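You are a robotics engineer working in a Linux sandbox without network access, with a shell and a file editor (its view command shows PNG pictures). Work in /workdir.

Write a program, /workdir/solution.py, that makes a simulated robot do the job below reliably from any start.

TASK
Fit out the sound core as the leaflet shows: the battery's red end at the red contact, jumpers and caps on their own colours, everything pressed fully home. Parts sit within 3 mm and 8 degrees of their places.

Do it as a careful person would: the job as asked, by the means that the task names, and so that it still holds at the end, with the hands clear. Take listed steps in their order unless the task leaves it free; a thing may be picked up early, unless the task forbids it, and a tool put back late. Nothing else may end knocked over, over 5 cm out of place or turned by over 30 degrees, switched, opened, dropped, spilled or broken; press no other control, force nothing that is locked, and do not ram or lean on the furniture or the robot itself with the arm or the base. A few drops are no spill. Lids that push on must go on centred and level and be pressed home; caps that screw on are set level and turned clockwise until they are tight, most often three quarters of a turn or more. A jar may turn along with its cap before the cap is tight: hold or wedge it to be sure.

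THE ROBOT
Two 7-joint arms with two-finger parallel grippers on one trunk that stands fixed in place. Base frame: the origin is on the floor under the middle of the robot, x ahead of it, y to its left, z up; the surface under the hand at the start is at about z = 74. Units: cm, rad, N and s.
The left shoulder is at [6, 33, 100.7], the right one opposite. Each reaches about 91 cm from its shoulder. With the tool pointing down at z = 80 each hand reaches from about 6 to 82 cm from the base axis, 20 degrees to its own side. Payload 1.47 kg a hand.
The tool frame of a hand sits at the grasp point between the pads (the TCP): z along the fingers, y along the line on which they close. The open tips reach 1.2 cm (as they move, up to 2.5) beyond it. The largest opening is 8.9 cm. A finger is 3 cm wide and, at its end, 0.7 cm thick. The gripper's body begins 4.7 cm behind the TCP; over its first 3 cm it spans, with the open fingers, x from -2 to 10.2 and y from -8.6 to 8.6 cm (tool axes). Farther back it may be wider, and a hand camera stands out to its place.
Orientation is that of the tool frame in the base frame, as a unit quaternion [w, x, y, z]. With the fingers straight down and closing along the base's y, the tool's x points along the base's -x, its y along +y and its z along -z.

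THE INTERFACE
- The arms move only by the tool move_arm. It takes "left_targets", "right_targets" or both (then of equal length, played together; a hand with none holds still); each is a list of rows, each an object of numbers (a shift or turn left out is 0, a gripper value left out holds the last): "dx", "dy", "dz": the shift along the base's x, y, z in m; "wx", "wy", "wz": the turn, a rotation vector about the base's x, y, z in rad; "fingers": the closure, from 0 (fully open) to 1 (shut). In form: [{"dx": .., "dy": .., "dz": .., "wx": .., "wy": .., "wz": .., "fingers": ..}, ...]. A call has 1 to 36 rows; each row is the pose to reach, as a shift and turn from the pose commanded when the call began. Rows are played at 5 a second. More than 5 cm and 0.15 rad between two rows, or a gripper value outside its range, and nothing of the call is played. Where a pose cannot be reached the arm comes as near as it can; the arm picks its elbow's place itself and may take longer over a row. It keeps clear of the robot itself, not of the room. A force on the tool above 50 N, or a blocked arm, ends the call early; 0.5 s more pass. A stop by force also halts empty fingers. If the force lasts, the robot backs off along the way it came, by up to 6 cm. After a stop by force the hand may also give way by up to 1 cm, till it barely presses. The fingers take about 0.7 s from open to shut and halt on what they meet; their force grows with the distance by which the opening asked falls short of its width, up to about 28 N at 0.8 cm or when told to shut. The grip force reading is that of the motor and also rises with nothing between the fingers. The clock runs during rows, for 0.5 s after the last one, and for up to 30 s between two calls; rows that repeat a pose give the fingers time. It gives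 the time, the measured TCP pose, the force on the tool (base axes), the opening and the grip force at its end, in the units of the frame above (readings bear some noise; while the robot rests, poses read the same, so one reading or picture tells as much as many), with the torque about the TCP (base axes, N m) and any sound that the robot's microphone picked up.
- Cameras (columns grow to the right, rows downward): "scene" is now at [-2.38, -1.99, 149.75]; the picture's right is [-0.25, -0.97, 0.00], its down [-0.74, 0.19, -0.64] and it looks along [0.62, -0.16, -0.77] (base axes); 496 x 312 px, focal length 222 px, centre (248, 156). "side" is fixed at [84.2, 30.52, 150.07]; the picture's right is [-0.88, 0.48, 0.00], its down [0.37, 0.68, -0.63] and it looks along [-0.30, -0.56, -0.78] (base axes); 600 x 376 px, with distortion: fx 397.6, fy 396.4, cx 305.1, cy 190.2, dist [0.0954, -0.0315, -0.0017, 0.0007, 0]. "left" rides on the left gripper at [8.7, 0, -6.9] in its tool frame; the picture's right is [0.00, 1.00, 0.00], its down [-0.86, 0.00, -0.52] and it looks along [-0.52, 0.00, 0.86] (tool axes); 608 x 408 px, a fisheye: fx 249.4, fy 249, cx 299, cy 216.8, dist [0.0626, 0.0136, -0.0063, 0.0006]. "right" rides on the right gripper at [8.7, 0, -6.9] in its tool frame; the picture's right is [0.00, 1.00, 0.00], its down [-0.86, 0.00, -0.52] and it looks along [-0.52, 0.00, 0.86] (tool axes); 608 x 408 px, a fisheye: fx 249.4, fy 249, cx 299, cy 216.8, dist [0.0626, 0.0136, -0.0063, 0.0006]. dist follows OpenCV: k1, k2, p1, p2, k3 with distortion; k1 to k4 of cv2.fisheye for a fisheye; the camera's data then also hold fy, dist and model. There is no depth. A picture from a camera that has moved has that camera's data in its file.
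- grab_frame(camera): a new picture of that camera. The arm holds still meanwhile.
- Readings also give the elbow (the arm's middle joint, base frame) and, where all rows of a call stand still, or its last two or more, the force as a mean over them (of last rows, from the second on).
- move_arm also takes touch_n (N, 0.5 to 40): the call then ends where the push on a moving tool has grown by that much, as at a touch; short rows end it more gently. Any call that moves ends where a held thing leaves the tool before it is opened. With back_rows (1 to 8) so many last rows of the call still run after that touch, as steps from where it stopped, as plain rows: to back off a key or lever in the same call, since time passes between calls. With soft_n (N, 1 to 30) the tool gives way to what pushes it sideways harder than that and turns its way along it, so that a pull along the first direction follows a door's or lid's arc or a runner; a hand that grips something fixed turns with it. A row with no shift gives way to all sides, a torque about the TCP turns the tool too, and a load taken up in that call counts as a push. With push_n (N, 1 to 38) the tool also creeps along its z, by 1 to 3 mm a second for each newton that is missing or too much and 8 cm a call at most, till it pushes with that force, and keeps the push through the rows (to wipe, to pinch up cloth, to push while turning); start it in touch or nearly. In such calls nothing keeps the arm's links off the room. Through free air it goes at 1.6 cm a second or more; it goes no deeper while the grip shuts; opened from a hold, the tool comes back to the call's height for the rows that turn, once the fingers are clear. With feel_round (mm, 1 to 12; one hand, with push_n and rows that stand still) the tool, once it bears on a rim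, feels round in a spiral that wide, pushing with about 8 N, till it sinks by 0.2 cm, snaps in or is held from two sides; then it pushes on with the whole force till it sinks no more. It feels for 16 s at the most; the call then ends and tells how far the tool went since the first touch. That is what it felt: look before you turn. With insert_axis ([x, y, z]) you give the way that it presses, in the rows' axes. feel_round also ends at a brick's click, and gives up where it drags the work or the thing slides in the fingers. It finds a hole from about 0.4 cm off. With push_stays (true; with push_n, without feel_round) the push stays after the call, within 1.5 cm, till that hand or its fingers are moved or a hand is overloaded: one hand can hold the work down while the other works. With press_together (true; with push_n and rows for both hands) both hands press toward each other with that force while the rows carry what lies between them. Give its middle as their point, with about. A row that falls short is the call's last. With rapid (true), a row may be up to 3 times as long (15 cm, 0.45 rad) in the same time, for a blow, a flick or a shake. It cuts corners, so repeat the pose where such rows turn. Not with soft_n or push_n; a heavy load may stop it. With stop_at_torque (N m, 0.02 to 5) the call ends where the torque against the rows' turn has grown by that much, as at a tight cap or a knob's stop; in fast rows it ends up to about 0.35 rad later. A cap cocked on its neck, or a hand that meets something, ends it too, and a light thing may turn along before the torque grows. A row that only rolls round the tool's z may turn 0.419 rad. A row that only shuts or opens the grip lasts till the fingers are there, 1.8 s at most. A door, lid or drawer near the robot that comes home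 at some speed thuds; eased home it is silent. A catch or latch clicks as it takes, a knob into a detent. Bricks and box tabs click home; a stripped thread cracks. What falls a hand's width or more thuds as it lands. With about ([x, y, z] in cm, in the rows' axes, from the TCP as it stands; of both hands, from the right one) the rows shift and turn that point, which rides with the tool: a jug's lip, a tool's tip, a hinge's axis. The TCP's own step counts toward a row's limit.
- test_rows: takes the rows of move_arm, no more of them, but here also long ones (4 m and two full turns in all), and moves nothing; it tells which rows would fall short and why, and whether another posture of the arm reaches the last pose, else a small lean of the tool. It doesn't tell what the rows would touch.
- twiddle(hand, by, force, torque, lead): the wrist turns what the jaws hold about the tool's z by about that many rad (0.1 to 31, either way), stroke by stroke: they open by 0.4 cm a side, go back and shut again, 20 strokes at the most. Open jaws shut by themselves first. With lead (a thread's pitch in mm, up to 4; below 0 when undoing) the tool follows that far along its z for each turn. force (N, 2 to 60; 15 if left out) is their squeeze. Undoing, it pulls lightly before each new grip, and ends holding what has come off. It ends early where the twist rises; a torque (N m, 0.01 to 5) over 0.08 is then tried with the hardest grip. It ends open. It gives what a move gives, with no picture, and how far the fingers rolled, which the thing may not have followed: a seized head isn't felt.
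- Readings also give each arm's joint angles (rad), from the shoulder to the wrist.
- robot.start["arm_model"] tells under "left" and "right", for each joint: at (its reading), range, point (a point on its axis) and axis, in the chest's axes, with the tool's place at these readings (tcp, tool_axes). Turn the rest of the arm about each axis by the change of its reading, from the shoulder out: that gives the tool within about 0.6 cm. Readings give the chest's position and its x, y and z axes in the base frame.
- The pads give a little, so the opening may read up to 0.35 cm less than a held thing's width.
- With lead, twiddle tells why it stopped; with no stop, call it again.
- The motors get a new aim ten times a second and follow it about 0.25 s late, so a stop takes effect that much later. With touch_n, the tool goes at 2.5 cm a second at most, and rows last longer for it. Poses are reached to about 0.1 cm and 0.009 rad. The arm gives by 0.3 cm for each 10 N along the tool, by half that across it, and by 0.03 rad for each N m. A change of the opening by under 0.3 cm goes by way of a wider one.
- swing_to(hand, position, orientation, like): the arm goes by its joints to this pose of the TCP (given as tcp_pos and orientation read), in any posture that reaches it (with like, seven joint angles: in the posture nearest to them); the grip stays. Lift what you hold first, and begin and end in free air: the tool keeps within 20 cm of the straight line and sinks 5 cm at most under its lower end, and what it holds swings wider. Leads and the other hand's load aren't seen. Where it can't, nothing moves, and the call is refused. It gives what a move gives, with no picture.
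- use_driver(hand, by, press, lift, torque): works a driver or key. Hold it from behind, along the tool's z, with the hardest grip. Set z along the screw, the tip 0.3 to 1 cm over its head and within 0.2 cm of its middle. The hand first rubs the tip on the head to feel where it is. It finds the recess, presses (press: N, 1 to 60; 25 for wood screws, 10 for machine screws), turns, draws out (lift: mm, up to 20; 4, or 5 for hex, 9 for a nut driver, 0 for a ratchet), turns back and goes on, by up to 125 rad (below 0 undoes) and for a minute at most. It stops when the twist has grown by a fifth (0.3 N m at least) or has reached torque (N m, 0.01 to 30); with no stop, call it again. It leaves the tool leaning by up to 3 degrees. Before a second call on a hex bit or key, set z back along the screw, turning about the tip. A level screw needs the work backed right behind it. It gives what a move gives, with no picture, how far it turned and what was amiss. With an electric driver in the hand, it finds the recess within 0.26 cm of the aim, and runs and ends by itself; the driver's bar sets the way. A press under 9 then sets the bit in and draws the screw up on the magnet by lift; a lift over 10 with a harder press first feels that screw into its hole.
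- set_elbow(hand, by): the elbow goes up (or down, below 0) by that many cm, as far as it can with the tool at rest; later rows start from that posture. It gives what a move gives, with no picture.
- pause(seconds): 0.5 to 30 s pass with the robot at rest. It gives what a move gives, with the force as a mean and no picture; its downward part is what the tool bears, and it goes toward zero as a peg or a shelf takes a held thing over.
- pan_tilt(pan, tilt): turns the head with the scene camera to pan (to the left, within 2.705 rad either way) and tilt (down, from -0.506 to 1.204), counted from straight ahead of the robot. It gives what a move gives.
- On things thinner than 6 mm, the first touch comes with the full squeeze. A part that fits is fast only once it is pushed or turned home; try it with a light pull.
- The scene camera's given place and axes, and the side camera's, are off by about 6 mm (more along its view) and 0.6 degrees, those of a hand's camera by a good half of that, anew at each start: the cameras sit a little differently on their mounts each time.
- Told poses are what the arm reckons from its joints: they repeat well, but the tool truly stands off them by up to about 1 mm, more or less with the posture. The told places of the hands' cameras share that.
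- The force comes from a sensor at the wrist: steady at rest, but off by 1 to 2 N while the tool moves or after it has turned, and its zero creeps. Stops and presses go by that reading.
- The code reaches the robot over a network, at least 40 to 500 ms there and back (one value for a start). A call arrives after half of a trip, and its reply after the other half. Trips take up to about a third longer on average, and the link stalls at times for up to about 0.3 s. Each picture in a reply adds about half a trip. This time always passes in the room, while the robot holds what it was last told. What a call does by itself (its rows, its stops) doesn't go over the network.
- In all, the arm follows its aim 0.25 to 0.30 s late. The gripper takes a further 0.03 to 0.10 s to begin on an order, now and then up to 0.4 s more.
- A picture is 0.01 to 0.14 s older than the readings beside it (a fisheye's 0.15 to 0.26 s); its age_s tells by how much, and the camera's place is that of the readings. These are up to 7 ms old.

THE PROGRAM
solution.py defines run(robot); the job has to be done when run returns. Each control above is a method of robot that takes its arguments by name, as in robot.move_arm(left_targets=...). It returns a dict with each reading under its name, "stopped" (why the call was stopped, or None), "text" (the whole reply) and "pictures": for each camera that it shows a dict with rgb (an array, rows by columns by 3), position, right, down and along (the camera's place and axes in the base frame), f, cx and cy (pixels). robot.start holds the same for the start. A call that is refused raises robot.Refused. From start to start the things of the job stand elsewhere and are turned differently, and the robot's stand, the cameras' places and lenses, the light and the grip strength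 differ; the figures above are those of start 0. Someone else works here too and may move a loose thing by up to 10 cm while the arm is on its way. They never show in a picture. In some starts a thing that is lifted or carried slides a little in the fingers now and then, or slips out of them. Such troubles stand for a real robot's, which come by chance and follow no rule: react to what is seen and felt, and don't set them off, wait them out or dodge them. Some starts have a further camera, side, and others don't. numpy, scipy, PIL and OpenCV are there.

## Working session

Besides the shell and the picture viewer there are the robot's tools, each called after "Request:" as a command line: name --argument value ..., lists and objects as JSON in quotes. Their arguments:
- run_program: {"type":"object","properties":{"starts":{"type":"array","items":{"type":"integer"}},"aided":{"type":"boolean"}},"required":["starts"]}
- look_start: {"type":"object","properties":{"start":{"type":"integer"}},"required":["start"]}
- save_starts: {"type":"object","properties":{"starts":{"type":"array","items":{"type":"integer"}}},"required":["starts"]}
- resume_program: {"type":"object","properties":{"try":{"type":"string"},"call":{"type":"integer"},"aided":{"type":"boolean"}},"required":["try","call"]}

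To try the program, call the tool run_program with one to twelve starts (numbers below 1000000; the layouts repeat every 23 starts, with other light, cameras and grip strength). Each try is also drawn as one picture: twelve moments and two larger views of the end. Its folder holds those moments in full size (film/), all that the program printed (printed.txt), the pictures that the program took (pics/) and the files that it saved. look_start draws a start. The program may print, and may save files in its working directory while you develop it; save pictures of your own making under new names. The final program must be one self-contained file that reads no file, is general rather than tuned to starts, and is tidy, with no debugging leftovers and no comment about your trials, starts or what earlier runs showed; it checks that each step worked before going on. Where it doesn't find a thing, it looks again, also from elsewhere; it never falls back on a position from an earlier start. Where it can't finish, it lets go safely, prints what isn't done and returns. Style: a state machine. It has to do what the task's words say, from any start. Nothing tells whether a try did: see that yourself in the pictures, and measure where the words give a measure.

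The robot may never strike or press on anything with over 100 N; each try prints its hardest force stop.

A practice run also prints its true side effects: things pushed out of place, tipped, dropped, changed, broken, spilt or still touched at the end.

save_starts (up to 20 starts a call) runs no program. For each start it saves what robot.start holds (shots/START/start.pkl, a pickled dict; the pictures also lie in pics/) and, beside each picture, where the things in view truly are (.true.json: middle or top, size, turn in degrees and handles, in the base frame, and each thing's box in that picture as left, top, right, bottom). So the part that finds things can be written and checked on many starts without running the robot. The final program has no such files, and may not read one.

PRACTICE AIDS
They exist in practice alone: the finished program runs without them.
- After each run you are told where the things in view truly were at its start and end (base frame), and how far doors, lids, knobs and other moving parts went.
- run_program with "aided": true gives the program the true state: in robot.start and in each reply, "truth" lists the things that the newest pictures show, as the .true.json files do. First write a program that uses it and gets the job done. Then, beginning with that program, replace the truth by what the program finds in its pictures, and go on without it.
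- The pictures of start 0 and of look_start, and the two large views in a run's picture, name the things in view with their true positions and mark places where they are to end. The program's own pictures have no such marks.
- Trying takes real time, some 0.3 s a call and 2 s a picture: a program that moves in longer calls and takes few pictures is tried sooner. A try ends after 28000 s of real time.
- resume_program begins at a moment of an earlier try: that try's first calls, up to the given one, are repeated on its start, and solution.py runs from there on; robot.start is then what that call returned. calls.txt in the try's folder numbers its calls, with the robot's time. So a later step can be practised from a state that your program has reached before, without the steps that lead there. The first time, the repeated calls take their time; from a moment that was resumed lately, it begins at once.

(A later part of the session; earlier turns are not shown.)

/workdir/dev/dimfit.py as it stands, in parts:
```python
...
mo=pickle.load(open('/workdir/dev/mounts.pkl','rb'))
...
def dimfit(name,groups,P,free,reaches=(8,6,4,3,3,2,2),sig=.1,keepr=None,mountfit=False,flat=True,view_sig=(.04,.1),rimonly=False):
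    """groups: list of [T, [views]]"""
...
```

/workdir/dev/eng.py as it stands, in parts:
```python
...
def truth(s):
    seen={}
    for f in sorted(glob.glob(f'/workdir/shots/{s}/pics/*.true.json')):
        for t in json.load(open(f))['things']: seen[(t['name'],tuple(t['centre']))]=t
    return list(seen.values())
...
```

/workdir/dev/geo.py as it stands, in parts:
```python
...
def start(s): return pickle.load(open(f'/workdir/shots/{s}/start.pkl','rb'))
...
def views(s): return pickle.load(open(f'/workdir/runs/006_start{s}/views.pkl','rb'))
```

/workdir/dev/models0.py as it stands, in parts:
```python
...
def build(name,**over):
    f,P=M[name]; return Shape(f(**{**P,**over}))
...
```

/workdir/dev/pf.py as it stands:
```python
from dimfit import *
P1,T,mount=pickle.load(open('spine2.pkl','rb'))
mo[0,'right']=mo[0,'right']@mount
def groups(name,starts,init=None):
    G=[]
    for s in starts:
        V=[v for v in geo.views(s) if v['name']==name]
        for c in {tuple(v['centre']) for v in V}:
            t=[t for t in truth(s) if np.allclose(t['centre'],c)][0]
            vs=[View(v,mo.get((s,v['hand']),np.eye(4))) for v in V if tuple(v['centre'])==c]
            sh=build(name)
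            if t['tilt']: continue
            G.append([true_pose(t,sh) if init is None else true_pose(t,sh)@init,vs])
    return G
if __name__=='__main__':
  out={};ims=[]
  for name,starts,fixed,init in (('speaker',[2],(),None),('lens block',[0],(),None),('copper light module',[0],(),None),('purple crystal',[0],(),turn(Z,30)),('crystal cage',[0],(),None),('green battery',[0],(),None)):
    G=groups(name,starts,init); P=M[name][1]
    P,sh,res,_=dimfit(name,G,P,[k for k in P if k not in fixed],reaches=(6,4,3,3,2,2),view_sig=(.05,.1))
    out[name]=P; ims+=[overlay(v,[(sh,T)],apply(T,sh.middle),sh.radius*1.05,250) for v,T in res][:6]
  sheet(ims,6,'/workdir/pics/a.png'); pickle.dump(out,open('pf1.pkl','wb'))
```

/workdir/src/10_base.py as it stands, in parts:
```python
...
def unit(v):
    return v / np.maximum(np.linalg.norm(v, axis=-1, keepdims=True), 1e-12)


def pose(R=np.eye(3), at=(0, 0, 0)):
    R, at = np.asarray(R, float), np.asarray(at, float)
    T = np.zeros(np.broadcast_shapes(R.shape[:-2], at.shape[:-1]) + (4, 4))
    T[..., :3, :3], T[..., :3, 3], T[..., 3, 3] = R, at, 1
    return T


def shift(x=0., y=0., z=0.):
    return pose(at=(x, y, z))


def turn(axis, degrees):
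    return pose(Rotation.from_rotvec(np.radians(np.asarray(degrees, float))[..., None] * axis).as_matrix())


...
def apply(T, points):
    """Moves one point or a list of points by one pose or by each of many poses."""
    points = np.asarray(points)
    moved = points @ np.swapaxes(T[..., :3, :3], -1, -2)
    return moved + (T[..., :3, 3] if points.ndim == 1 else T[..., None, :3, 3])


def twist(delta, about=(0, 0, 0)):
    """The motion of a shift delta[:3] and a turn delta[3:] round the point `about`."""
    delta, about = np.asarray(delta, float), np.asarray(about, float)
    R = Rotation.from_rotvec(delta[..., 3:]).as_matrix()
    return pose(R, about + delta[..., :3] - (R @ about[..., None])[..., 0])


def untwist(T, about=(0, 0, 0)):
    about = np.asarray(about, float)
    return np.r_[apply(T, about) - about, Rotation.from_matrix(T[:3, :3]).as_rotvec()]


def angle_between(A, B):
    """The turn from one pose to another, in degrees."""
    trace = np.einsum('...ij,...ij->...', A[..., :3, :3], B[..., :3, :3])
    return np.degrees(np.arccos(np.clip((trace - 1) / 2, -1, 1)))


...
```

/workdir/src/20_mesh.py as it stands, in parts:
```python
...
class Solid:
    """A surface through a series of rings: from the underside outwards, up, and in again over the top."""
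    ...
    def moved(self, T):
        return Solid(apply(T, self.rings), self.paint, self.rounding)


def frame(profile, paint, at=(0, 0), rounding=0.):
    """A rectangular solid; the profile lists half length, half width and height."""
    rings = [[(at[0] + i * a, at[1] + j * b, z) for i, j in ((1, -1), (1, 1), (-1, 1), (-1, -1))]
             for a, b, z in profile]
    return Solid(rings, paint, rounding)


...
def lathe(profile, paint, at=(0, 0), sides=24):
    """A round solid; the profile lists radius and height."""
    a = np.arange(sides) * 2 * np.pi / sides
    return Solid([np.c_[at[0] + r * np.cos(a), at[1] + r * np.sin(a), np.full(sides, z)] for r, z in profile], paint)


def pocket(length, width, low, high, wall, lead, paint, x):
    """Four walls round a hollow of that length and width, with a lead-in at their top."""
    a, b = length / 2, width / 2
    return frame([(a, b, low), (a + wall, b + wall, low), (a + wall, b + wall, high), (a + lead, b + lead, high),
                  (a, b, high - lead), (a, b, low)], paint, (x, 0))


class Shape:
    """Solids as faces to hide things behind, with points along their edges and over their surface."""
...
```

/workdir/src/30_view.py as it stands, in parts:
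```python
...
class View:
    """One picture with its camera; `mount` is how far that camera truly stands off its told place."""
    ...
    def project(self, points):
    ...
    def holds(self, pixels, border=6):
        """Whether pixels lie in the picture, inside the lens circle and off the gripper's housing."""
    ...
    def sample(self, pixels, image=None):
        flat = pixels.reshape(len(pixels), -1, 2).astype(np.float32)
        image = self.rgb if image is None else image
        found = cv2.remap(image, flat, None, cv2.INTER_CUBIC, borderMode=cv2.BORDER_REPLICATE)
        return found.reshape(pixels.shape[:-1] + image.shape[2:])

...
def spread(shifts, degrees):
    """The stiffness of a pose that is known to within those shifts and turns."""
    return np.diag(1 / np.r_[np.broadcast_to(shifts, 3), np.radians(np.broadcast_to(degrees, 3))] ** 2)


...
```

View /workdir/pics/a.png

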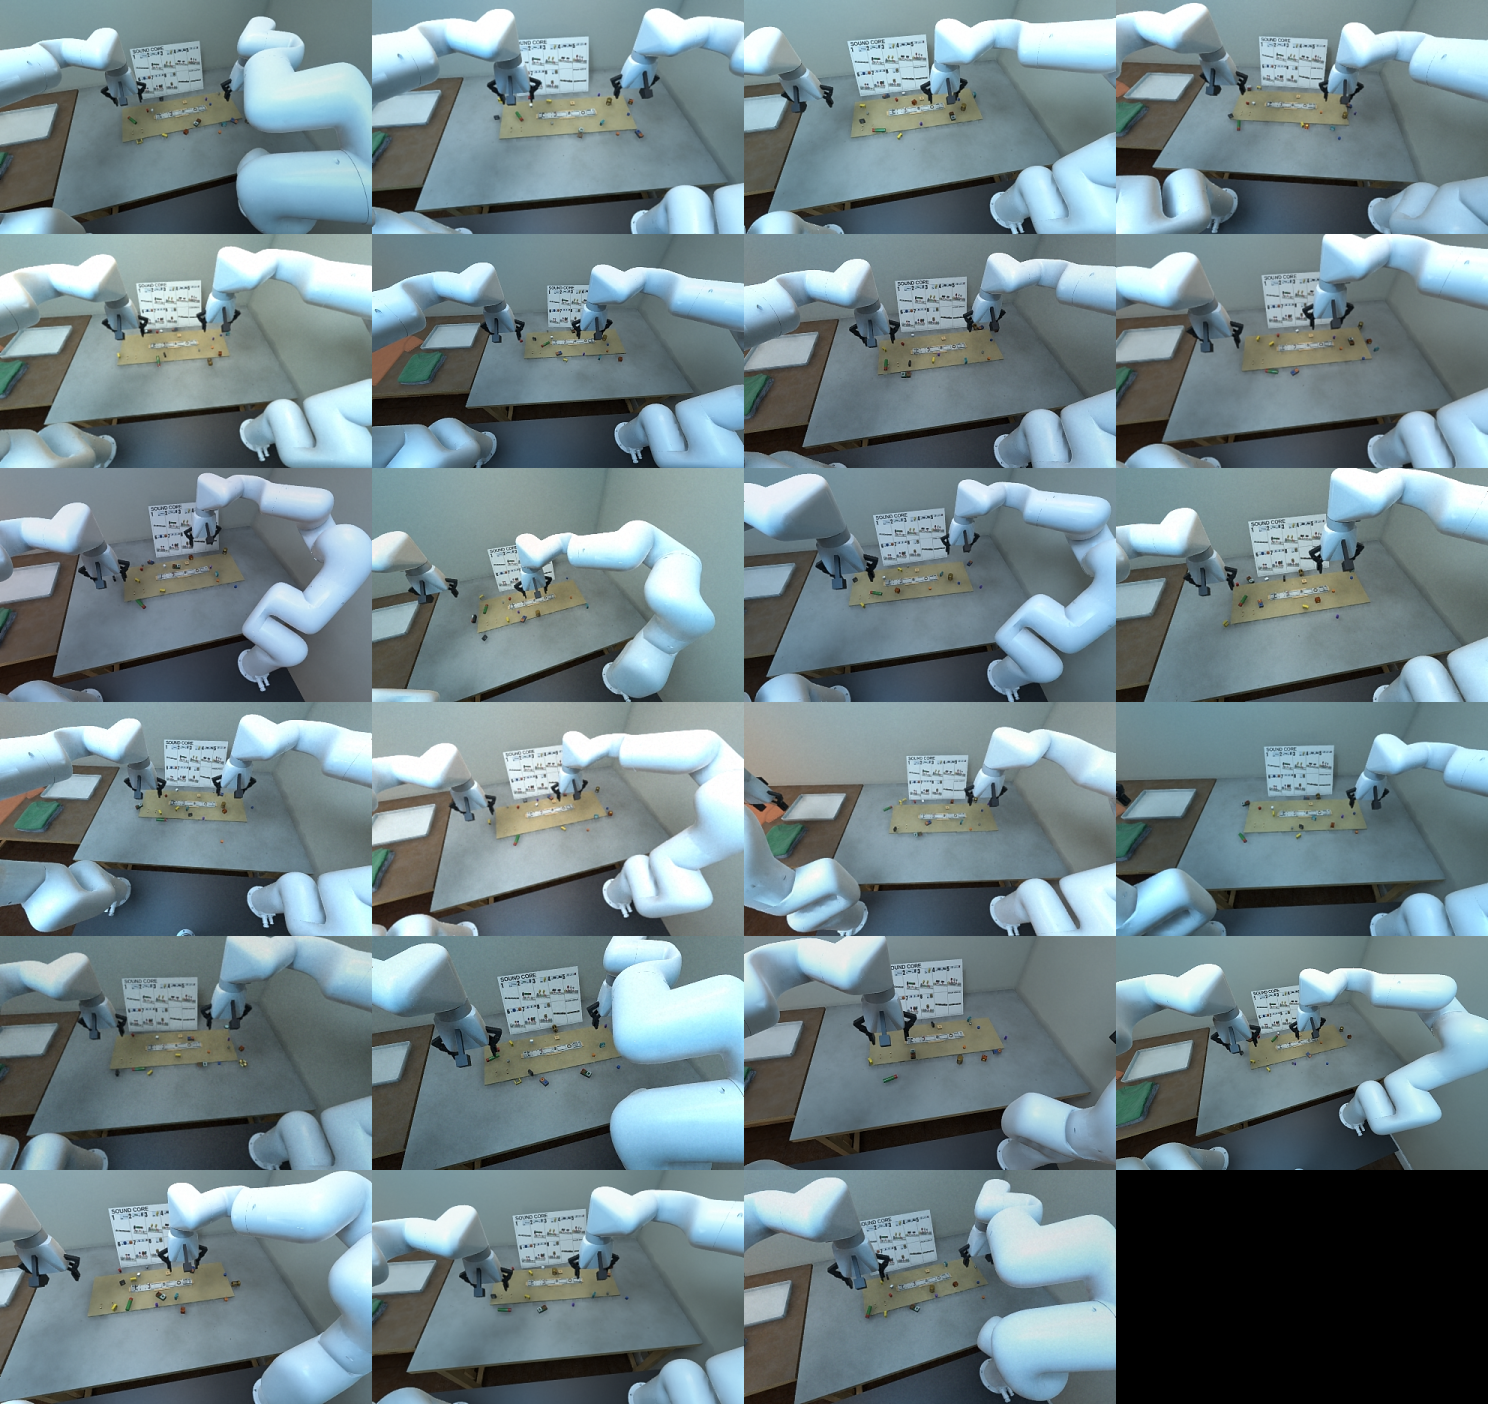

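```bash
cd /workdir/dev; cat > c1.py <<'E'
from pf import *
V=geo.views(0)
A=[inv(pose(v['tool'][1],v['tool'][0]))@View(v).told for v in V]
print(np.mean(A,0)); print(np.std(A,0)); print(V[0]['position'],V[0]['right'],V[0].keys())
v=[v for v in V if v['name']=='battery clip' and v['hand']=='left']
sh=build('battery clip',H=2.25,t=.4)
best=None
vs=[View(x,mo[0,'left']) for x in v]
for yaw in range(0,360,10):
    T=shift(*v[0]['centre'])@turn(Z,yaw)@turn(Y,90)@shift(*-sh.middle)
    T,a=fit(vs,sh,T,spread(.3,5))
    if best is None or a>best[0]: best=(a,T)
G=[[best[1],vs]]; P={**M['battery clip'][1],'H':2.25,'t':.4}
dimfit('battery clip',G,P,list(P),reaches=(3,2,2,2),flat=False)
st=geo.start(0); print(st['arm_model']['left']['range'])
E
python c1.py
```

```text
[[ 0.001 -0.856 -0.517  8.699]
 [ 1.     0.001  0.001 -0.   ]
 [-0.001 -0.517  0.856 -6.873]
 [ 0.     0.     0.     1.   ]]
[[0.001 0.001 0.001 0.046]
 [0.    0.001 0.001 0.056]
 [0.001 0.001 0.001 0.052]
 [0.    0.    0.    0.   ]]
[ 40.05 -51.03  82.03] [-0.001  1.     0.001] dict_keys(['position', 'right', 'down', 'along', 'f', 'cx', 'cy', 'fy', 'dist', 'model', 'age_s', 'rgb', 'name', 'centre', 'hand', 'tool', 'q'])
battery clip agree 0.68 L=0.955 W=2.755 H=2.263 t=0.436 tt=0.395
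 view corr rms [0.023 0.021 0.018 0.    0.    0.   ] mount [-0.  0.  0.  0. -0. -0.]
[[-3.05433, 3.05433], [-2.02458, 2.05949], [-3.05433, 3.05433], [-0.05236, 3.15905], [-3.05433, 3.05433], [-1.65806, 3.10669], [-3.05433, 3.05433]]
```

```bash
cd /workdir; cat > src/25_models.py <<'E'


# ---------------------------------------------------------------- the kit

BOARD = np.array([33.5, 11.75, 1.1])
FLOOR = 0.6


def faces(radii, paint, length, height):
    """Rings of paint on both end faces of a block."""
    disc = lathe([(r, length / 2) for r in radii], paint)
    return [disc.moved(shift(z=height / 2) @ turn(Y, side)) for side in (90, -90)]


def post(length, x, inner, thick, high, lead, paint, yaw):
    """An upright that stands `inner` off the middle line, with a lead-in towards that line."""
    cuts = ((inner, FLOOR), (inner, high - lead), (inner + lead, high))
    rings = [[(x + i * length / 2, y, z) for i, y in ((1, near), (1, inner + thick), (-1, inner + thick), (-1, near))]
             for near, z in cuts]
    return Solid(rings + [[(x, inner + (lead + thick) / 2, high)] * 4], paint).moved(turn(Z, yaw))


def spine_shape():
    solids = [box(30.15, 3.6, 0, FLOOR, 'grey', rounding=0.2)]
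    for length, width, x, high in ((1.2, 2.6, -13.77, 1.49), (4.8, 2.4, -2.59, 1.09), (4.0, 2.2, 4.6, 1.19),
                                   (2.0, 2.4, 11.9, 1.49), (1.1, 2.6, 14.14, 1.49)):
        solids.append(pocket(length + 0.04, width + 0.04, FLOOR, high, 0.33, 0.13, 'grey', x))
    cradle = [post(1.86, 0, 3.28, 0.31, 2.28, 0.15, paint, yaw) for paint, yaw in (('red', -90), ('black', 90))]
    cradle += [post(length, side * x, 0.92, 0.43, 1.69, 0.13, 'grey', yaw)
               for length, x in ((0.86, 2.87), (0.3, 1.21)) for side in (1, -1) for yaw in (0, 180)]
    solids += [solid.moved(shift(-9.18)) for solid in cradle]
    for x, outer, inner, high, paint in ((1.21, 0.7, 0.29, 1.77, 'steel'), (8.6, 1.01, 0.73, 1.29, 'brass')):
        solids.append(lathe([(inner, FLOOR), (outer, FLOOR), (outer, high), (inner + 0.08, high),
                             (inner, high - 0.08), (inner, FLOOR)], paint, (x, 0)))
    for side in (1, -1):
        solids += [box(0.97, 2.86, 0, 0.44, 'wood', (side * 15.64, 0)), box(7.96, 0.97, 0, 0.44, 'wood', (0, side * 2.36))]
    return Shape(solids, 0.15, 0.25)


def jumper(paint):
    return [box(1.2, 1.6, 0.7, 1.93, paint, rounding=0.08), box(0.97, 1.37, 0, 0.7, paint)]


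def cap(paint):
    profile = [(0, 0.8), (0.31, 0.8), (0.31, 0.1), (0.41, 0), (0.75, 0), (0.75, 1.02), (0.6, 1.17), (0, 1.17)]
    return [lathe(profile, ['black'] * 2 + [paint] * 5)]


def kit_solids():
    stem = [(0.78, 1.56), (0.76, 1.56), (0.29, 1.56), (0.29, 2.32), (0, 2.32)]
    return {
        'speaker': [box(1.2, 2.6, 0, 2.6, 'black', rounding=0.2)]
        + faces((1.16, 1.14, 0.42, 0), ['black', 'slate', 'bronze'], 1.24, 2.6),
        'battery': [lathe([(0, -3.24), (0.9, -3.24), (0.9, 1.98), (0.9, 3.24), (0, 3.24)],
                          ['green', 'green', 'red', 'red']).moved(shift(z=0.9) @ turn(Y, 90))],
        'clip': [box(0.99, 2.72, 1.85, 2.24, 'yellow', rounding=0.05)]
        + [box(0.99, 0.42, 0, 1.85, 'yellow', (0, y), 0.05) for y in (1.15, -1.15)],
        'sound card': [frame([(0, 0, 0), (2.38, 1.18, 0), (2.38, 1.18, 1.03), (2.38, 1.18, 1.25), (0, 0, 1.25)],
                             ['black', 'black', 'green', 'green']), box(1.0, 1.2, 1.25, 1.35, 'black')]
        + [pocket(1.0, 1.4, 1.25, 1.86, 0.34, 0.135, paint, x) for paint, x in (('red', -1.4), ('white', 1.4))],
        'switch block': [box(4.0, 2.2, 0, 1.55, 'slate', rounding=0.16)]
        + [lathe(stem, ['slate'] + [paint] * 3, (x, 0)) for paint, x in (('orange', -1.1), ('blue', 1.1))],
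        'red jumper': jumper('red'),
        'white jumper': jumper('white'),
        'cutoff pin': [lathe([(0, 0), (0.18, 0), (0.26, 0.08), (0.26, 0.9), (0.7, 0.9), (0.7, 2.0), (0.6, 2.1), (0, 2.1)],
                             'steel')],
        'orange cap': cap('orange'),
        'blue cap': cap('blue'),
        'crystal': [lathe([(0, 0), (0.7, 0), (0.7, 1.8), (0, 2.58)], 'purple', sides=6).moved(turn(Z, 30))],
        'light module': [box(2.0, 2.39, 0, 2.39, 'copper', rounding=0.08)]
        + faces((0.54, 0.52, 0), ['copper', 'lamp'], 2.04, 2.39),
        'lens': [box(1.1, 2.58, 0, 2.58, 'teal', rounding=0.17)] + faces((1.1, 1.08, 0), ['teal', 'glass'], 1.16, 2.58),
        'cage': [lathe([(1.04, 0.68), (1.04, 0.1), (1.14, 0), (1.4, 0), (1.4, 0.68), (1.04, 0.68)], 'brass'),
                 lathe([(0, 2.76), (1.4, 2.76), (1.4, 3.68), (1.2, 3.88), (0, 3.88)], 'brass')]
        + [box(0.25, 0.4, 0.68, 2.76, 'brass', (1.235, 0)).moved(turn(Z, yaw)) for yaw in range(0, 360, 60)],
    }
E
cat > src/50_arm.py <<'E'


# ---------------------------------------------------------------- arms

DOWN = pose(np.diag([1., -1., -1.]))
CAMERA = pose(np.array([[0, -0.856, -0.517], [1, 0, 0], [0, -0.517, 0.856]]), (8.7, 0, -6.87))
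WIDEST = 8.88


def tip_height(opening):
    """How far the finger tips reach beyond the TCP at that opening."""
    return np.sqrt(5.5 ** 2 - (opening / 2 - 0.89) ** 2) - 3.0


class Arm:
    """One arm: its readings, its kinematics and its plain moves."""

    def __init__(self, robot, hand):
        self.robot, self.hand = robot, hand
        model = robot.start['arm_model'][hand]
        chest = pose(np.array(robot.start['chest axes']).T, robot.start['chest position'])
        self.at, (self.low, self.high) = np.array(model['at']), np.array(model['range']).T
        self.points, self.axes = apply(chest, model['point']), unit(np.array(model['axis']) @ chest[:3, :3].T)
        self.tool = chest @ pose(Rotation.from_matrix(np.array(model['tool_axes']).T).as_matrix(), model['tcp'])
        self.mount = np.eye(4)
        self.read(robot.start)

    def read(self, reply):
        self.reply = reply
        quaternion, at, self.joints, self.force, self.opening = (
            np.array(reply[f'{self.hand}_{name}'], float)
            for name in ('orientation', 'tcp_pos', 'joint angles', 'contact_force', 'opening'))
        self.pose = pose(Rotation.from_quat(np.roll(quaternion, -1)).as_matrix(), at)
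        return reply

    def forward(self, q):
        """Tool poses for many postures, with a point and the direction of each joint's axis."""
        T, points, axes = np.tile(np.eye(4), (len(q), 1, 1)), [], []
        for point, axis, angle in zip(self.points, self.axes, (q - self.at).T):
            points.append(apply(T, point))
            axes.append(T[:, :3, :3] @ axis)
            T = T @ twist(np.c_[np.zeros((len(q), 3)), angle[:, None] * axis], point)
        return T @ self.tool, np.stack(points, 1), np.stack(axes, 1)

    def lack(self, q, goals):
        T, points, axes = self.forward(q)
        turns = Rotation.from_matrix(goals[:, :3, :3] @ T[:, :3, :3].transpose(0, 2, 1)).as_rotvec()
        J = np.concatenate([np.cross(axes, T[:, None, :3, 3] - points) / 30, axes], 2).transpose(0, 2, 1)
        return np.c_[(goals - T)[:, :3, 3] / 30, turns], J

    def inverse(self, goals):
        """Elbow-up joint angles for many tool poses, and whether each is reached clear of the joints' ends."""
        wrist = apply(goals, -24 * Z) - self.points[0]
        q = np.tile([0, 0.3, 0, 1.5, 0, 1.3, 0.], (len(goals), 1))
        q[:, 0] = np.arctan2(wrist[:, 1], wrist[:, 0]) * self.axes[0, 2]
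        error, J = self.lack(q, goals)
        q[:, 6] = np.einsum('ni,ni->n', error[:, 3:], J[:, 3:, 6])
        for _ in range(20):
            error, J = self.lack(q, goals)
            J[:, :, 2] = 0
            step = (J.transpose(0, 2, 1) @ np.linalg.solve(J @ J.transpose(0, 2, 1) + 1e-3 * np.eye(6), error[..., None]))[..., 0]
            q += step / np.maximum(1, np.abs(step).max(1, keepdims=True) / 0.4)
            q[:, :6] = np.clip(q[:, :6], self.low[:6] + 0.15, self.high[:6] - 0.15)
            q[:, 3] = np.maximum(q[:, 3], 0.55)
        q[:, 6] = (q[:, 6] + np.pi) % (2 * np.pi) - np.pi
        return q, (np.abs(self.lack(q, goals)[0]).max(1) < 0.004) & (np.abs(q[:, 6]) < self.high[6] - 0.35)

    def play(self, poses, opening=None, **options):
        """Plays one row for each pose; tells whether the call ran to its end."""
        rows = []
        for T in poses:
            change = untwist(T @ inv(self.pose), self.pose[:3, 3]) / [100, 100, 100, 1, 1, 1]
            rows.append(dict(zip(('dx', 'dy', 'dz', 'wx', 'wy', 'wz'), change.tolist())))
            if opening is not None:
                rows[-1]['fingers'] = float(np.clip(1 - opening / WIDEST, 0, 1))
        return not self.read(self.robot.move_arm(**{self.hand + '_targets': rows}, **options))['stopped']

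    def follow(self, corners, step=4., opening=None, **options):
        """Goes through the poses in straight lines, by at most `step` cm a row, and rests at the last."""
        corners = [self.pose, *corners]
        changes = [untwist(B @ inv(A), A[:3, 3]) for A, B in zip(corners, corners[1:])]
        ends = np.cumsum([0] + [max(np.linalg.norm(c[:3]) / step, np.linalg.norm(c[3:]) / 0.125, 1e-6) for c in changes])
        places = np.interp(np.linspace(0, ends[-1], int(np.ceil(ends[-1])) + 1)[1:], ends, np.arange(len(ends)))
        legs = np.minimum(places.astype(int), len(changes) - 1)
        poses = [twist(changes[k] * (t - k), corners[k][:3, 3]) @ corners[k] for k, t in zip(legs, places)]
        poses.append(poses[-1])
        while poses:
            count = min(36, np.argmax(np.r_[angle_between(np.array(poses), self.pose) > 115, True]))
            if not self.play(poses[:count], opening, **options):
                return False
            poses = poses[count:]
        return True

    def swing(self, T, q):
        quaternion = np.roll(Rotation.from_matrix(T[:3, :3]).as_quat(), 1)
        reply = self.robot.swing_to(hand=self.hand, position=T[:3, 3].tolist(), orientation=quaternion.tolist(),
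                                    like=q.tolist())
        return not self.read(reply)['stopped']

    def grip(self, opening):
        return self.play([self.pose] * 2, opening)

    def picture(self):
        return self.read(self.robot.grab_frame(camera=self.hand))['pictures'][self.hand]
E
cat > dev/survey_run.py <<'E'
import pickle,time
SP={}
def run(robot):
    T=robot.start['truth']
    if isinstance(T,dict): T=T['things']
    arms={h:Arm(robot,h) for h in HANDS}
    c=SPINES[tuple(np.round(robot.start['left_tcp_pos'][:2],0))]
    S=shift(c[0],c[1],75.1)@turn(Z,-90)
    log=[]; out=open('log.txt','w')
    park={'left':shift(30,40,102)@DOWN,'right':shift(30,-36,102)@DOWN}
    for h,a in arms.items():
        q,ok=a.inverse(park[h][None]); a.swing(park[h],q[0]); print(h,ok,a.reply['clock'],np.round(a.joints-q[0],2),file=out)
    def aim(a,eye,target,yaws):
        R=np.array([turn(Z,y)@turn(Y,-t)@DOWN for y in yaws for t in (25,15,5,-5,-15)])
        G=pose(R[:,:3,:3],eye-R[:,:3,:3]@CAMERA[:3,3]); q,ok=a.inverse(G)
        off=np.degrees(np.arccos((G@CAMERA)[:,:3,2]@unit(target-eye)))
        pts=apply(inv(S)@G,np.array([[x,y,z] for x,y,z in ((11.3,2,-6),(11.3,-2,-6),(-6,0,-8),(0,8.7,-5),(0,-8.7,-5),(0,5,1.3),(0,-5,1.3))]))
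        ok&=(pts[...,1]-18.2-(pts[...,2]+1.1)*.5).max(1)<-2
        ok&=pts[...,2].min(1)>5
        cost=off+3*np.abs(q-a.joints).max(1)+1e3*~ok
        i=cost.argmin(); return (G[i],q[i]) if ok[i] else None
    def travel(a,G,q):
        t=np.linspace(0,1,12)[1:-1,None]; mid=a.forward(a.joints+t*(q-a.joints))[0]
        mid[:,:3,3]=a.pose[:3,3]+t*(G-a.pose)[:3,3]; mid[:,2,3]=np.maximum(mid[:,2,3],85)
        t0=a.reply['clock']; ok=a.follow([*mid,G]); e=untwist(a.pose@inv(G),G[:3,3])
        print(a.hand,ok,'dt',round(a.reply['clock']-t0,1),'err',e[:3].round(2),np.degrees(e[3:]).round(2),'q7',q[6].round(2),'dq',np.round(a.joints-q,2),file=out)
    for h,sg in (('right',1),('left',-1)):
        a=arms[h]
        st=[((sg*x,y,22),(sg*x,y*.8-2,0),range(-90,91,30),'far') for x,y in ((7,-17),(21,-17),(35,-15),(35,7),(21,8),(7,8))]
        xc=np.clip((inv(S)@[60,-sg*10,75,1])[0],-8,8)
        for az in (-110,-35,35,110):
            d=turn(Z,az+90)[:3,0]
            st.append((np.array([xc,0,14.5])+d*7,(xc,0,1),[az,az-15,az+15],'near'))
        for eye,target,yaws,kind in st:
            r=aim(a,apply(S,np.array(eye,float)),apply(S,np.array(target,float)),yaws)
            if r is None: print('none',h,eye,file=out); continue
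            travel(a,*r); before=a.pose
            P=a.picture(); P.update(hand=h,kind=kind,tool=a.pose,before=before,q=a.joints,opening=float(a.opening)); log.append(P)
        q,ok=a.inverse(park[h][None]); travel(a,park[h],q[0])
    pickle.dump(log,open('views.pkl','wb')); out.close(); print(a.reply['clock'])
E
cd dev; python - <<'E'
from eng import *
SP={}
for s in range(23):
    sp=[t for t in truth(s) if t['name']=='core spine']
    if not sp: print(s,'no spine',[ (t['name'],t['centre']) for t in truth(s)]); continue
    SP[tuple(np.round(geo.start(s)['left_tcp_pos'][:2],0).tolist())]=sp[0]['centre'][:2]
print(len(SP),SP)
pickle.dump(SP,open('SP.pkl','wb'))
E
```

```text
14 no spine [('speaker', [50.7, 19.9, 76.4]), ('lens block', [54.8, -21.8, 76.4]), ('copper light module', [74.9, -18.6, 75.2]), ('purple crystal', [71.1, -43.9, 76.4]), ('crystal cage', [75.6, -35.7, 75.9]), ('green battery', [69.8, 27.6, 74.9]), ('battery clip', [75.0, 19.1, 75.3]), ('battery clip', [77.5, 16.4, 75.1]), ('sound card', [47.2, 5.9, 75.5]), ('red jumper', [75.7, 8.8, 75.0]), ('white jumper', [76.2, 2.9, 74.8]), ('cutoff pin', [52.7, -32.9, 76.1]), ('switch block', [55.3, -0.6, 76.2]), ('orange button cap', [49.8, -26.8, 75.7]), ('blue button cap', [65.1, -37.9, 75.7]), ('folded green t-shirt', [45.9, 85.5, 77.1])]
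18 no spine [('speaker', [75.3, -15.6, 76.4]), ('lens block', [76.4, -36.9, 76.4]), ('copper light module', [49.1, -36.6, 75.2]), ('purple crystal', [60.5, -52.6, 75.3]), ('crystal cage', [49.4, -24.4, 75.9]), ('green battery', [44.9, 9.0, 74.9]), ('battery clip', [55.2, 17.7, 76.2]), ('battery clip', [79.4, 10.4, 75.3]), ('sound card', [56.6, -2.6, 76.0]), ('red jumper', [76.2, 4.5, 76.1]), ('white jumper', [80.6, -0.3, 75.0]), ('cutoff pin', [72.7, -36.6, 76.1]), ('switch block', [52.1, -44.4, 75.5]), ('orange button cap', [57.2, -28.8, 75.7]), ('blue button cap', [69.8, -40.5, 75.7])]
19 {(52.0, 9.0): [60.8, -15.2], (45.0, 10.0): [60.8, -10.2], (50.0, 33.0): [60.8, -5.2], (41.0, 30.0): [60.8, 9.8], (43.0, 17.0): [60.8, -15.2], (42.0, 19.0): [65.8, -5.2], (45.0, 12.0): [60.8, -15.2], (41.0, 21.0): [60.8, -10.2], (53.0, 32.0): [60.8, -5.2], (36.0, 17.0): [60.8, -0.2], (48.0, 21.0): [60.8, -10.2], (42.0, 20.0): [60.8, -0.2], (46.0, 18.0): [60.8, -15.2], (46.0, 66.0): [65.8, -5.2], (47.0, 24.0): [60.8, -0.2], (37.0, 12.0): [60.8, -15.2], (38.0, 9.0): [60.8, -20.2], (46.0, 31.0): [60.8, -0.2], (39.0, 5.0): [60.8, -20.2]}
```

```bash
cd /workdir; cat > src/42_board.py <<'E'


def find_board(views, table):
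    """The tan board's rough pose, its y pointing away from the robot, and how much of it showed."""
    cell = 0.5
    grid = np.stack(np.broadcast_arrays(np.arange(15, 105, cell)[:, None], np.arange(-80, 80, cell), table + BOARD[2]), -1)
    votes = []
    for view in views:
        pixels = view.project(grid)
        seen = view.holds(pixels)
        colour = np.log(np.maximum(view.sample(pixels), 0) + 8)
        colour -= np.median(colour[seen], axis=0)
        red, green, blue = np.moveaxis(colour, -1, 0)
        tan = (green - blue > 0.13) & (red - green < green - blue) & (red > green)
        plain = np.abs(colour - colour.mean(-1, keepdims=True)).max(-1) < 0.08
        votes.append(seen * (tan - 0.5 * (plain & (green > -0.5))))
    votes = np.clip(np.sum(votes, 0), -1, 1).astype(np.float32)
    around = np.stack(np.meshgrid(*[np.arange(-42, 42.1, cell)] * 2, 0, indexing='ij'), -1)[:, :, 0]
    found = []
    for yaw in range(-170, -9, 2):
        beyond = (np.abs(around @ turn(Z, yaw)[:3, :3])[..., :2] - BOARD[:2]).max(-1)
        kernel = np.where(beyond < 0, 1., -1. * (beyond < 4)) / (beyond < 0).sum()
        score = cv2.filter2D(votes, -1, kernel, borderType=cv2.BORDER_CONSTANT)
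        best = np.unravel_index(score.argmax(), score.shape)
        found.append((score[best], shift(*grid[best]) @ turn(Z, yaw)))
    score, T = max(found, key=lambda item: item[0])
    return T, score
E
cd dev; cat > b0.py <<'E'
from eng import *
for s in list(range(26))+[46]:
    st=geo.start(s); sp=[t for t in truth(s) if t['name']=='core spine']
    t=time.time()
    o=[]
    for cams in(('scene',),('scene','left','right')):
        T,sc=find_board([View(st['pictures'][c]) for c in cams],74)
        o+=[T[:2,3]-(sp[0]['centre'][:2] if sp else 0),round(np.degrees(np.arctan2(T[1,0],T[0,0]))),round(float(sc),2)]
    print(s,*o,round(time.time()-t,1))
E
python b0.py
```

```text
0 [1.2 0.7] -90 0.95 [-0.3  0.2] -90 1.18 1.3
1 [ 0.2 -0.8] -90 0.96 [-0.3 -0.3] -90 1.23 1.1
2 [ 0.2 -0.3] -92 0.91 [-0.3  0.2] -90 1.19 1.0
3 [1.7 1.7] -90 0.93 [-0.3 -0.3] -90 1.13 1.0
4 [0.7 2.2] -90 0.95 [0.2 0.2] -90 1.18 1.1
5 [ 0.7 -0.3] -90 0.92 [-0.3 -0.8] -90 1.18 1.1
6 [-0.8  0.2] -90 1.01 [-0.3  0.2] -90 1.2 1.1
7 [0.2 0.2] -90 0.98 [-0.3  0.2] -90 1.22 1.1
8 [-0.8  0.7] -90 0.99 [-0.3  0.7] -90 1.11 1.1
9 [-0.8 -0.8] -90 0.95 [-0.8 -0.3] -90 1.19 1.1
10 [-0.8  0.7] -90 0.99 [-0.8  0.7] -90 1.2 1.1
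11 [ 0.2 -2.3] -90 0.98 [-0.3 -0.8] -90 1.17 1.2
12 [0.7 0.7] -90 0.95 [ 0.2 -0.3] -90 1.21 1.1
13 [-0.3  0.7] -90 0.96 [-0.3  0.2] -90 1.19 1.1
14 [ 61. -10.] -90 0.99 [ 61. -10.] -90 1.12 1.1
15 [-0.8  0.7] -90 0.95 [-0.3  0.2] -90 1.14 1.1
16 [0.7 1.2] -90 0.97 [0.2 0.7] -90 1.16 0.9
17 [-0.8  0.7] -90 0.97 [-0.3  0.2] -90 1.19 0.9
18 [ 68.  -15.5] -88 0.88 [ 65.5 -15.5] -90 1.1 0.9
19 [0.2 0.2] -92 0.95 [ 0.2 -0.3] -92 1.16 0.8
20 [-1.3  1.2] -90 0.99 [-0.8  0.7] -90 1.2 0.9
21 [-0.8 -0.3] -90 0.84 [-0.8 -0.3] -90 1.2 0.9
22 [0.2 0.7] -90 0.97 [0.2 0.2] -90 1.19 0.8
23 [0.2 0.2] -90 0.93 [0.2 0.2] -90 1.13 0.8
24 [-1.3  0.2] -90 0.98 [-0.3 -0.8] -90 1.14 0.8
25 [-2.3 -0.3] -90 0.99 [ 0.2 -0.3] -90 1.19 0.8
46 [-1.3  0.2] -90 0.96 [-0.8  0.2] -90 1.16 0.8
```

```bash
cd /workdir; python - <<'E'
s=open('dev/survey_run.py').read()
s=s.replace("""    T=robot.start['truth']
    if isinstance(T,dict): T=T['things']
""","").replace("""    c=SPINES[tuple(np.round(robot.start['left_tcp_pos'][:2],0))]
    S=shift(c[0],c[1],75.1)@turn(Z,-90)
""","""    S,_=find_board([View(robot.start['pictures'][c]) for c in ('scene','left','right')],74)
""").replace("pickle.dump(log,","pickle.dump((S,log),")
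open('dev/survey_run.py','w').write(s)
E
cat src/*.py dev/survey_run.py > solution.py
```

```text
(no output)
```

Request:
run_program --starts '[0,3]'

```text
start 0: the program crashed; ended at 12 s after 4 calls; force stops 0; side effects: none; picture: runs/007_start0/film.png
truly, at the start (base frame, cm): speaker middle [75.2, -5.6, 75.3], turned 176.0 degrees; lens block middle [46.7, -36.6, 75.3], turned 171.0 degrees; copper light module middle [46.9, -14.6, 75.2], turned 40.0 degrees; purple crystal middle [67.4, -32.9, 76.4], turned 143.0 degrees; crystal cage middle [46.1, -51.0, 75.9], turned -4.0 degrees; green battery middle [61.4, 13.0, 76.0], turned 36.0 degrees; battery clip middle [47.2, -3.1, 75.1], turned 143.0 degrees; battery clip middle [47.4, 10.2, 74.5], turned -112.0 degrees; sound card middle [51.1, -22.2, 76.0], turned 131.0 degrees; red jumper middle [66.6, 3.9, 76.1], turned -84.0 degrees; white jumper middle [65.8, 1.1, 76.1], turned -95.0 degrees; cutoff pin middle [69.7, -42.4, 76.1], turned -91.0 degrees; switch block middle [47.4, -43.0, 75.8], turned 50.0 degrees; orange button cap middle [42.7, -32.6, 74.6], turned 133.0 degrees; blue button cap middle [63.0, -34.2, 75.7], turned -141.0 degrees; core spine middle [60.8, -15.2, 76.2], turned -90.0 degrees
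truly, at the end (base frame, cm): speaker middle [75.2, -5.6, 75.3], turned 176.0 degrees; lens block middle [46.7, -36.6, 75.3], turned 171.0 degrees; copper light module middle [46.9, -14.6, 75.2], turned 40.0 degrees; purple crystal middle [67.4, -32.9, 76.4], turned 143.0 degrees; crystal cage middle [46.1, -51.0, 75.9], turned -4.0 degrees; green battery middle [61.4, 13.0, 76.0], turned 36.0 degrees; battery clip middle [47.2, -3.1, 75.1], turned 143.0 degrees; battery clip middle [47.4, 10.2, 74.5], turned -112.0 degrees; sound card middle [51.1, -22.2, 76.0], turned 131.0 degrees; red jumper middle [66.6, 3.9, 76.1], turned -84.0 degrees; white jumper middle [65.8, 1.1, 76.1], turned -95.0 degrees; cutoff pin middle [69.7, -42.4, 76.1], turned -91.0 degrees; switch block middle [47.4, -43.0, 75.8], turned 50.0 degrees; orange button cap middle [42.7, -32.6, 74.6], turned 133.0 degrees; blue button cap middle [63.0, -34.2, 75.7], turned -141.0 degrees; core spine middle [60.8, -15.2, 76.2], turned -90.0 degrees
Traceback (most recent call last):
  File "solution.py", line 574, in run
    P=a.picture(); P.update(hand=h,kind=kind,tool=a.pose,before=before,q=a.joints,opening=float(a.opening)); log.append(P)
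  File "solution.py", line 539, in picture
    return self.read(self.robot.grab_frame(camera=self.hand))['pictures'][self.hand]
           ~~~~~~~~~^^^^^^^^^^^^^^^^^^^^^^^^^^^^^^^^^^^^^^^^^
  File "solution.py", line 465, in read
    quaternion, at, self.joints, self.force, self.opening = (
    ^^^^^^^^^^^^^^^^^^^^^^^^^^^^^^^^^^^^^^^^^^^^^^^^^^^^^
  File "solution.py", line 466, in <genexpr>
    np.array(reply[f'{self.hand}_{name}'], float)
             ~~~~~^^^^^^^^^^^^^^^^^^^^^^^
KeyError: 'right_orientation'

start 3: the program crashed; ended at 12 s after 4 calls; force stops 0; side effects: none; picture: runs/007_start3/film.png
truly, at the start (base frame, cm): speaker middle [50.2, 43.3, 76.4], turned 34.0 degrees; lens block middle [45.7, -14.8, 75.3], turned -19.0 degrees; copper light module middle [46.5, -0.5, 75.0], turned 170.0 degrees; purple crystal middle [57.4, -28.8, 75.3], turned 4.0 degrees; crystal cage middle [54.0, -22.0, 77.0], turned -38.0 degrees; green battery middle [44.9, 37.5, 74.9], turned -166.0 degrees; battery clip middle [75.3, 32.6, 75.1], turned -10.0 degrees; battery clip middle [47.1, 2.1, 75.4], turned 117.0 degrees; sound card middle [74.1, 38.9, 75.7], turned 19.0 degrees; red jumper middle [60.5, 36.3, 76.1], turned -14.0 degrees; white jumper middle [60.5, 32.4, 76.1], turned 155.0 degrees; cutoff pin middle [65.8, -20.7, 76.1], turned 25.0 degrees; switch block middle [62.8, -25.7, 75.8], turned -90.0 degrees; orange button cap middle [56.4, -8.5, 75.7], turned -164.0 degrees; blue button cap middle [40.2, -18.1, 74.6], turned 53.0 degrees; core spine middle [60.8, 9.8, 76.2], turned -90.0 degrees
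truly, at the end (base frame, cm): speaker middle [50.2, 43.3, 76.4], turned 34.0 degrees; lens block middle [45.7, -14.8, 75.3], turned -19.0 degrees; copper light module middle [46.5, -0.5, 75.0], turned 170.0 degrees; purple crystal middle [57.4, -28.8, 75.3], turned 4.0 degrees; crystal cage middle [54.0, -22.0, 77.0], turned -38.0 degrees; green battery middle [44.9, 37.5, 74.9], turned -166.0 degrees; battery clip middle [75.3, 32.6, 75.1], turned -10.0 degrees; battery clip middle [47.1, 2.1, 75.4], turned 117.0 degrees; sound card middle [74.1, 38.9, 75.7], turned 19.0 degrees; red jumper middle [60.5, 36.3, 76.1], turned -14.0 degrees; white jumper middle [60.5, 32.4, 76.1], turned 155.0 degrees; cutoff pin middle [65.8, -20.7, 76.1], turned 25.0 degrees; switch block middle [62.8, -25.7, 75.8], turned -90.0 degrees; orange button cap middle [56.4, -8.5, 75.7], turned -164.0 degrees; blue button cap middle [40.2, -18.1, 74.6], turned 53.0 degrees; core spine middle [60.8, 9.8, 76.2], turned -90.0 degrees
Traceback (most recent call last):
  File "solution.py", line 574, in run
    P=a.picture(); P.update(hand=h,kind=kind,tool=a.pose,before=before,q=a.joints,opening=float(a.opening)); log.append(P)
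  File "solution.py", line 539, in picture
    return self.read(self.robot.grab_frame(camera=self.hand))['pictures'][self.hand]
           ~~~~~~~~~^^^^^^^^^^^^^^^^^^^^^^^^^^^^^^^^^^^^^^^^^
  File "solution.py", line 465, in read
    quaternion, at, self.joints, self.force, self.opening = (
    ^^^^^^^^^^^^^^^^^^^^^^^^^^^^^^^^^^^^^^^^^^^^^^^^^^^^^
  File "solution.py", line 466, in <genexpr>
    np.array(reply[f'{self.hand}_{name}'], float)
             ~~~~~^^^^^^^^^^^^^^^^^^^^^^^
KeyError: 'right_orientation'
```

```bash
cd /workdir; sed -i "s/return self.read(self.robot.grab_frame(camera=self.hand))\['pictures'\]\[self.hand\]/return self.robot.grab_frame(camera=self.hand)['pictures'][self.hand]/" src/50_arm.py; cat src/*.py dev/survey_run.py > solution.py
```

```text
(no output)
```

Request:
run_program --starts '[0,3]' --aided true

```text
start 0: the program ran to its end; ended at 80 s after 44 calls; force stops 0; side effects: none; picture: runs/008_start0/film.png
truly, at the start (base frame, cm): speaker middle [75.2, -5.6, 75.3], turned 176.0 degrees; lens block middle [46.7, -36.6, 75.3], turned 171.0 degrees; copper light module middle [46.9, -14.6, 75.2], turned 40.0 degrees; purple crystal middle [67.4, -32.9, 76.4], turned 143.0 degrees; crystal cage middle [46.1, -51.0, 75.9], turned -4.0 degrees; green battery middle [61.4, 13.0, 76.0], turned 36.0 degrees; battery clip middle [47.2, -3.1, 75.1], turned 143.0 degrees; battery clip middle [47.4, 10.2, 74.5], turned -112.0 degrees; sound card middle [51.1, -22.2, 76.0], turned 131.0 degrees; red jumper middle [66.6, 3.9, 76.1], turned -84.0 degrees; white jumper middle [65.8, 1.1, 76.1], turned -95.0 degrees; cutoff pin middle [69.7, -42.4, 76.1], turned -91.0 degrees; switch block middle [47.4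, -43.0, 75.8], turned 50.0 degrees; orange button cap middle [42.7, -32.6, 74.6], turned 133.0 degrees; blue button cap middle [63.0, -34.2, 75.7], turned -141.0 degrees; core spine middle [60.8, -15.2, 76.2], turned -90.0 degrees
truly, at the end (base frame, cm): speaker middle [75.2, -5.6, 75.3], turned 176.0 degrees; lens block middle [46.7, -36.6, 75.3], turned 171.0 degrees; copper light module middle [46.9, -14.6, 75.2], turned 40.0 degrees; purple crystal middle [67.4, -32.9, 76.4], turned 143.0 degrees; crystal cage middle [46.1, -51.0, 75.9], turned -4.0 degrees; green battery middle [61.4, 13.0, 76.0], turned 36.0 degrees; battery clip middle [47.2, -3.1, 75.1], turned 143.0 degrees; battery clip middle [47.4, 10.2, 74.5], turned -112.0 degrees; sound card middle [51.1, -22.2, 76.0], turned 131.0 degrees; red jumper middle [66.6, 3.9, 76.1], turned -84.0 degrees; white jumper middle [65.8, 1.1, 76.1], turned -95.0 degrees; cutoff pin middle [69.7, -42.4, 76.1], turned -91.0 degrees; switch block middle [47.4, -43.0, 75.8], turned 50.0 degrees; orange button cap middle [42.7, -32.6, 74.6], turned 133.0 degrees; blue button cap middle [63.0, -34.2, 75.7], turned -141.0 degrees
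79.7

start 3: the program ran to its end; ended at 70 s after 45 calls; force stops 0; side effects: none; picture: runs/008_start3/film.png
truly, at the start (base frame, cm): speaker middle [50.2, 43.3, 76.4], turned 34.0 degrees; lens block middle [45.7, -14.8, 75.3], turned -19.0 degrees; copper light module middle [46.5, -0.5, 75.0], turned 170.0 degrees; purple crystal middle [57.4, -28.8, 75.3], turned 4.0 degrees; crystal cage middle [54.0, -22.0, 77.0], turned -38.0 degrees; green battery middle [44.9, 37.5, 74.9], turned -166.0 degrees; battery clip middle [75.3, 32.6, 75.1], turned -10.0 degrees; battery clip middle [47.1, 2.1, 75.4], turned 117.0 degrees; sound card middle [74.1, 38.9, 75.7], turned 19.0 degrees; red jumper middle [60.5, 36.3, 76.1], turned -14.0 degrees; white jumper middle [60.5, 32.4, 76.1], turned 155.0 degrees; cutoff pin middle [65.8, -20.7, 76.1], turned 25.0 degrees; switch block middle [62.8, -25.7, 75.8], turned -90.0 degrees; orange button cap middle [56.4, -8.5, 75.7], turned -164.0 degrees; blue button cap middle [40.2, -18.1, 74.6], turned 53.0 degrees; core spine middle [60.8, 9.8, 76.2], turned -90.0 degrees
truly, at the end (base frame, cm): speaker middle [50.2, 43.3, 76.4], turned 34.0 degrees; lens block middle [45.7, -14.8, 75.3], turned -19.0 degrees; copper light module middle [46.5, -0.5, 75.0], turned 170.0 degrees; purple crystal middle [57.4, -28.8, 75.3], turned 4.0 degrees; crystal cage middle [54.0, -22.0, 77.0], turned -38.0 degrees; green battery middle [44.9, 37.5, 74.9], turned -166.0 degrees; battery clip middle [75.3, 32.6, 75.1], turned -10.0 degrees; battery clip middle [47.1, 2.1, 75.4], turned 117.0 degrees; sound card middle [74.1, 38.9, 75.7], turned 19.0 degrees; red jumper middle [60.5, 36.3, 76.1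], turned -14.0 degrees; white jumper middle [60.5, 32.4, 76.1], turned 155.0 degrees; cutoff pin middle [65.8, -20.7, 76.1], turned 25.0 degrees; switch block middle [62.8, -25.7, 75.8], turned -90.0 degrees; orange button cap middle [56.4, -8.5, 75.7], turned -164.0 degrees; blue button cap middle [40.2, -18.1, 74.6], turned 53.0 degrees
70.4
```

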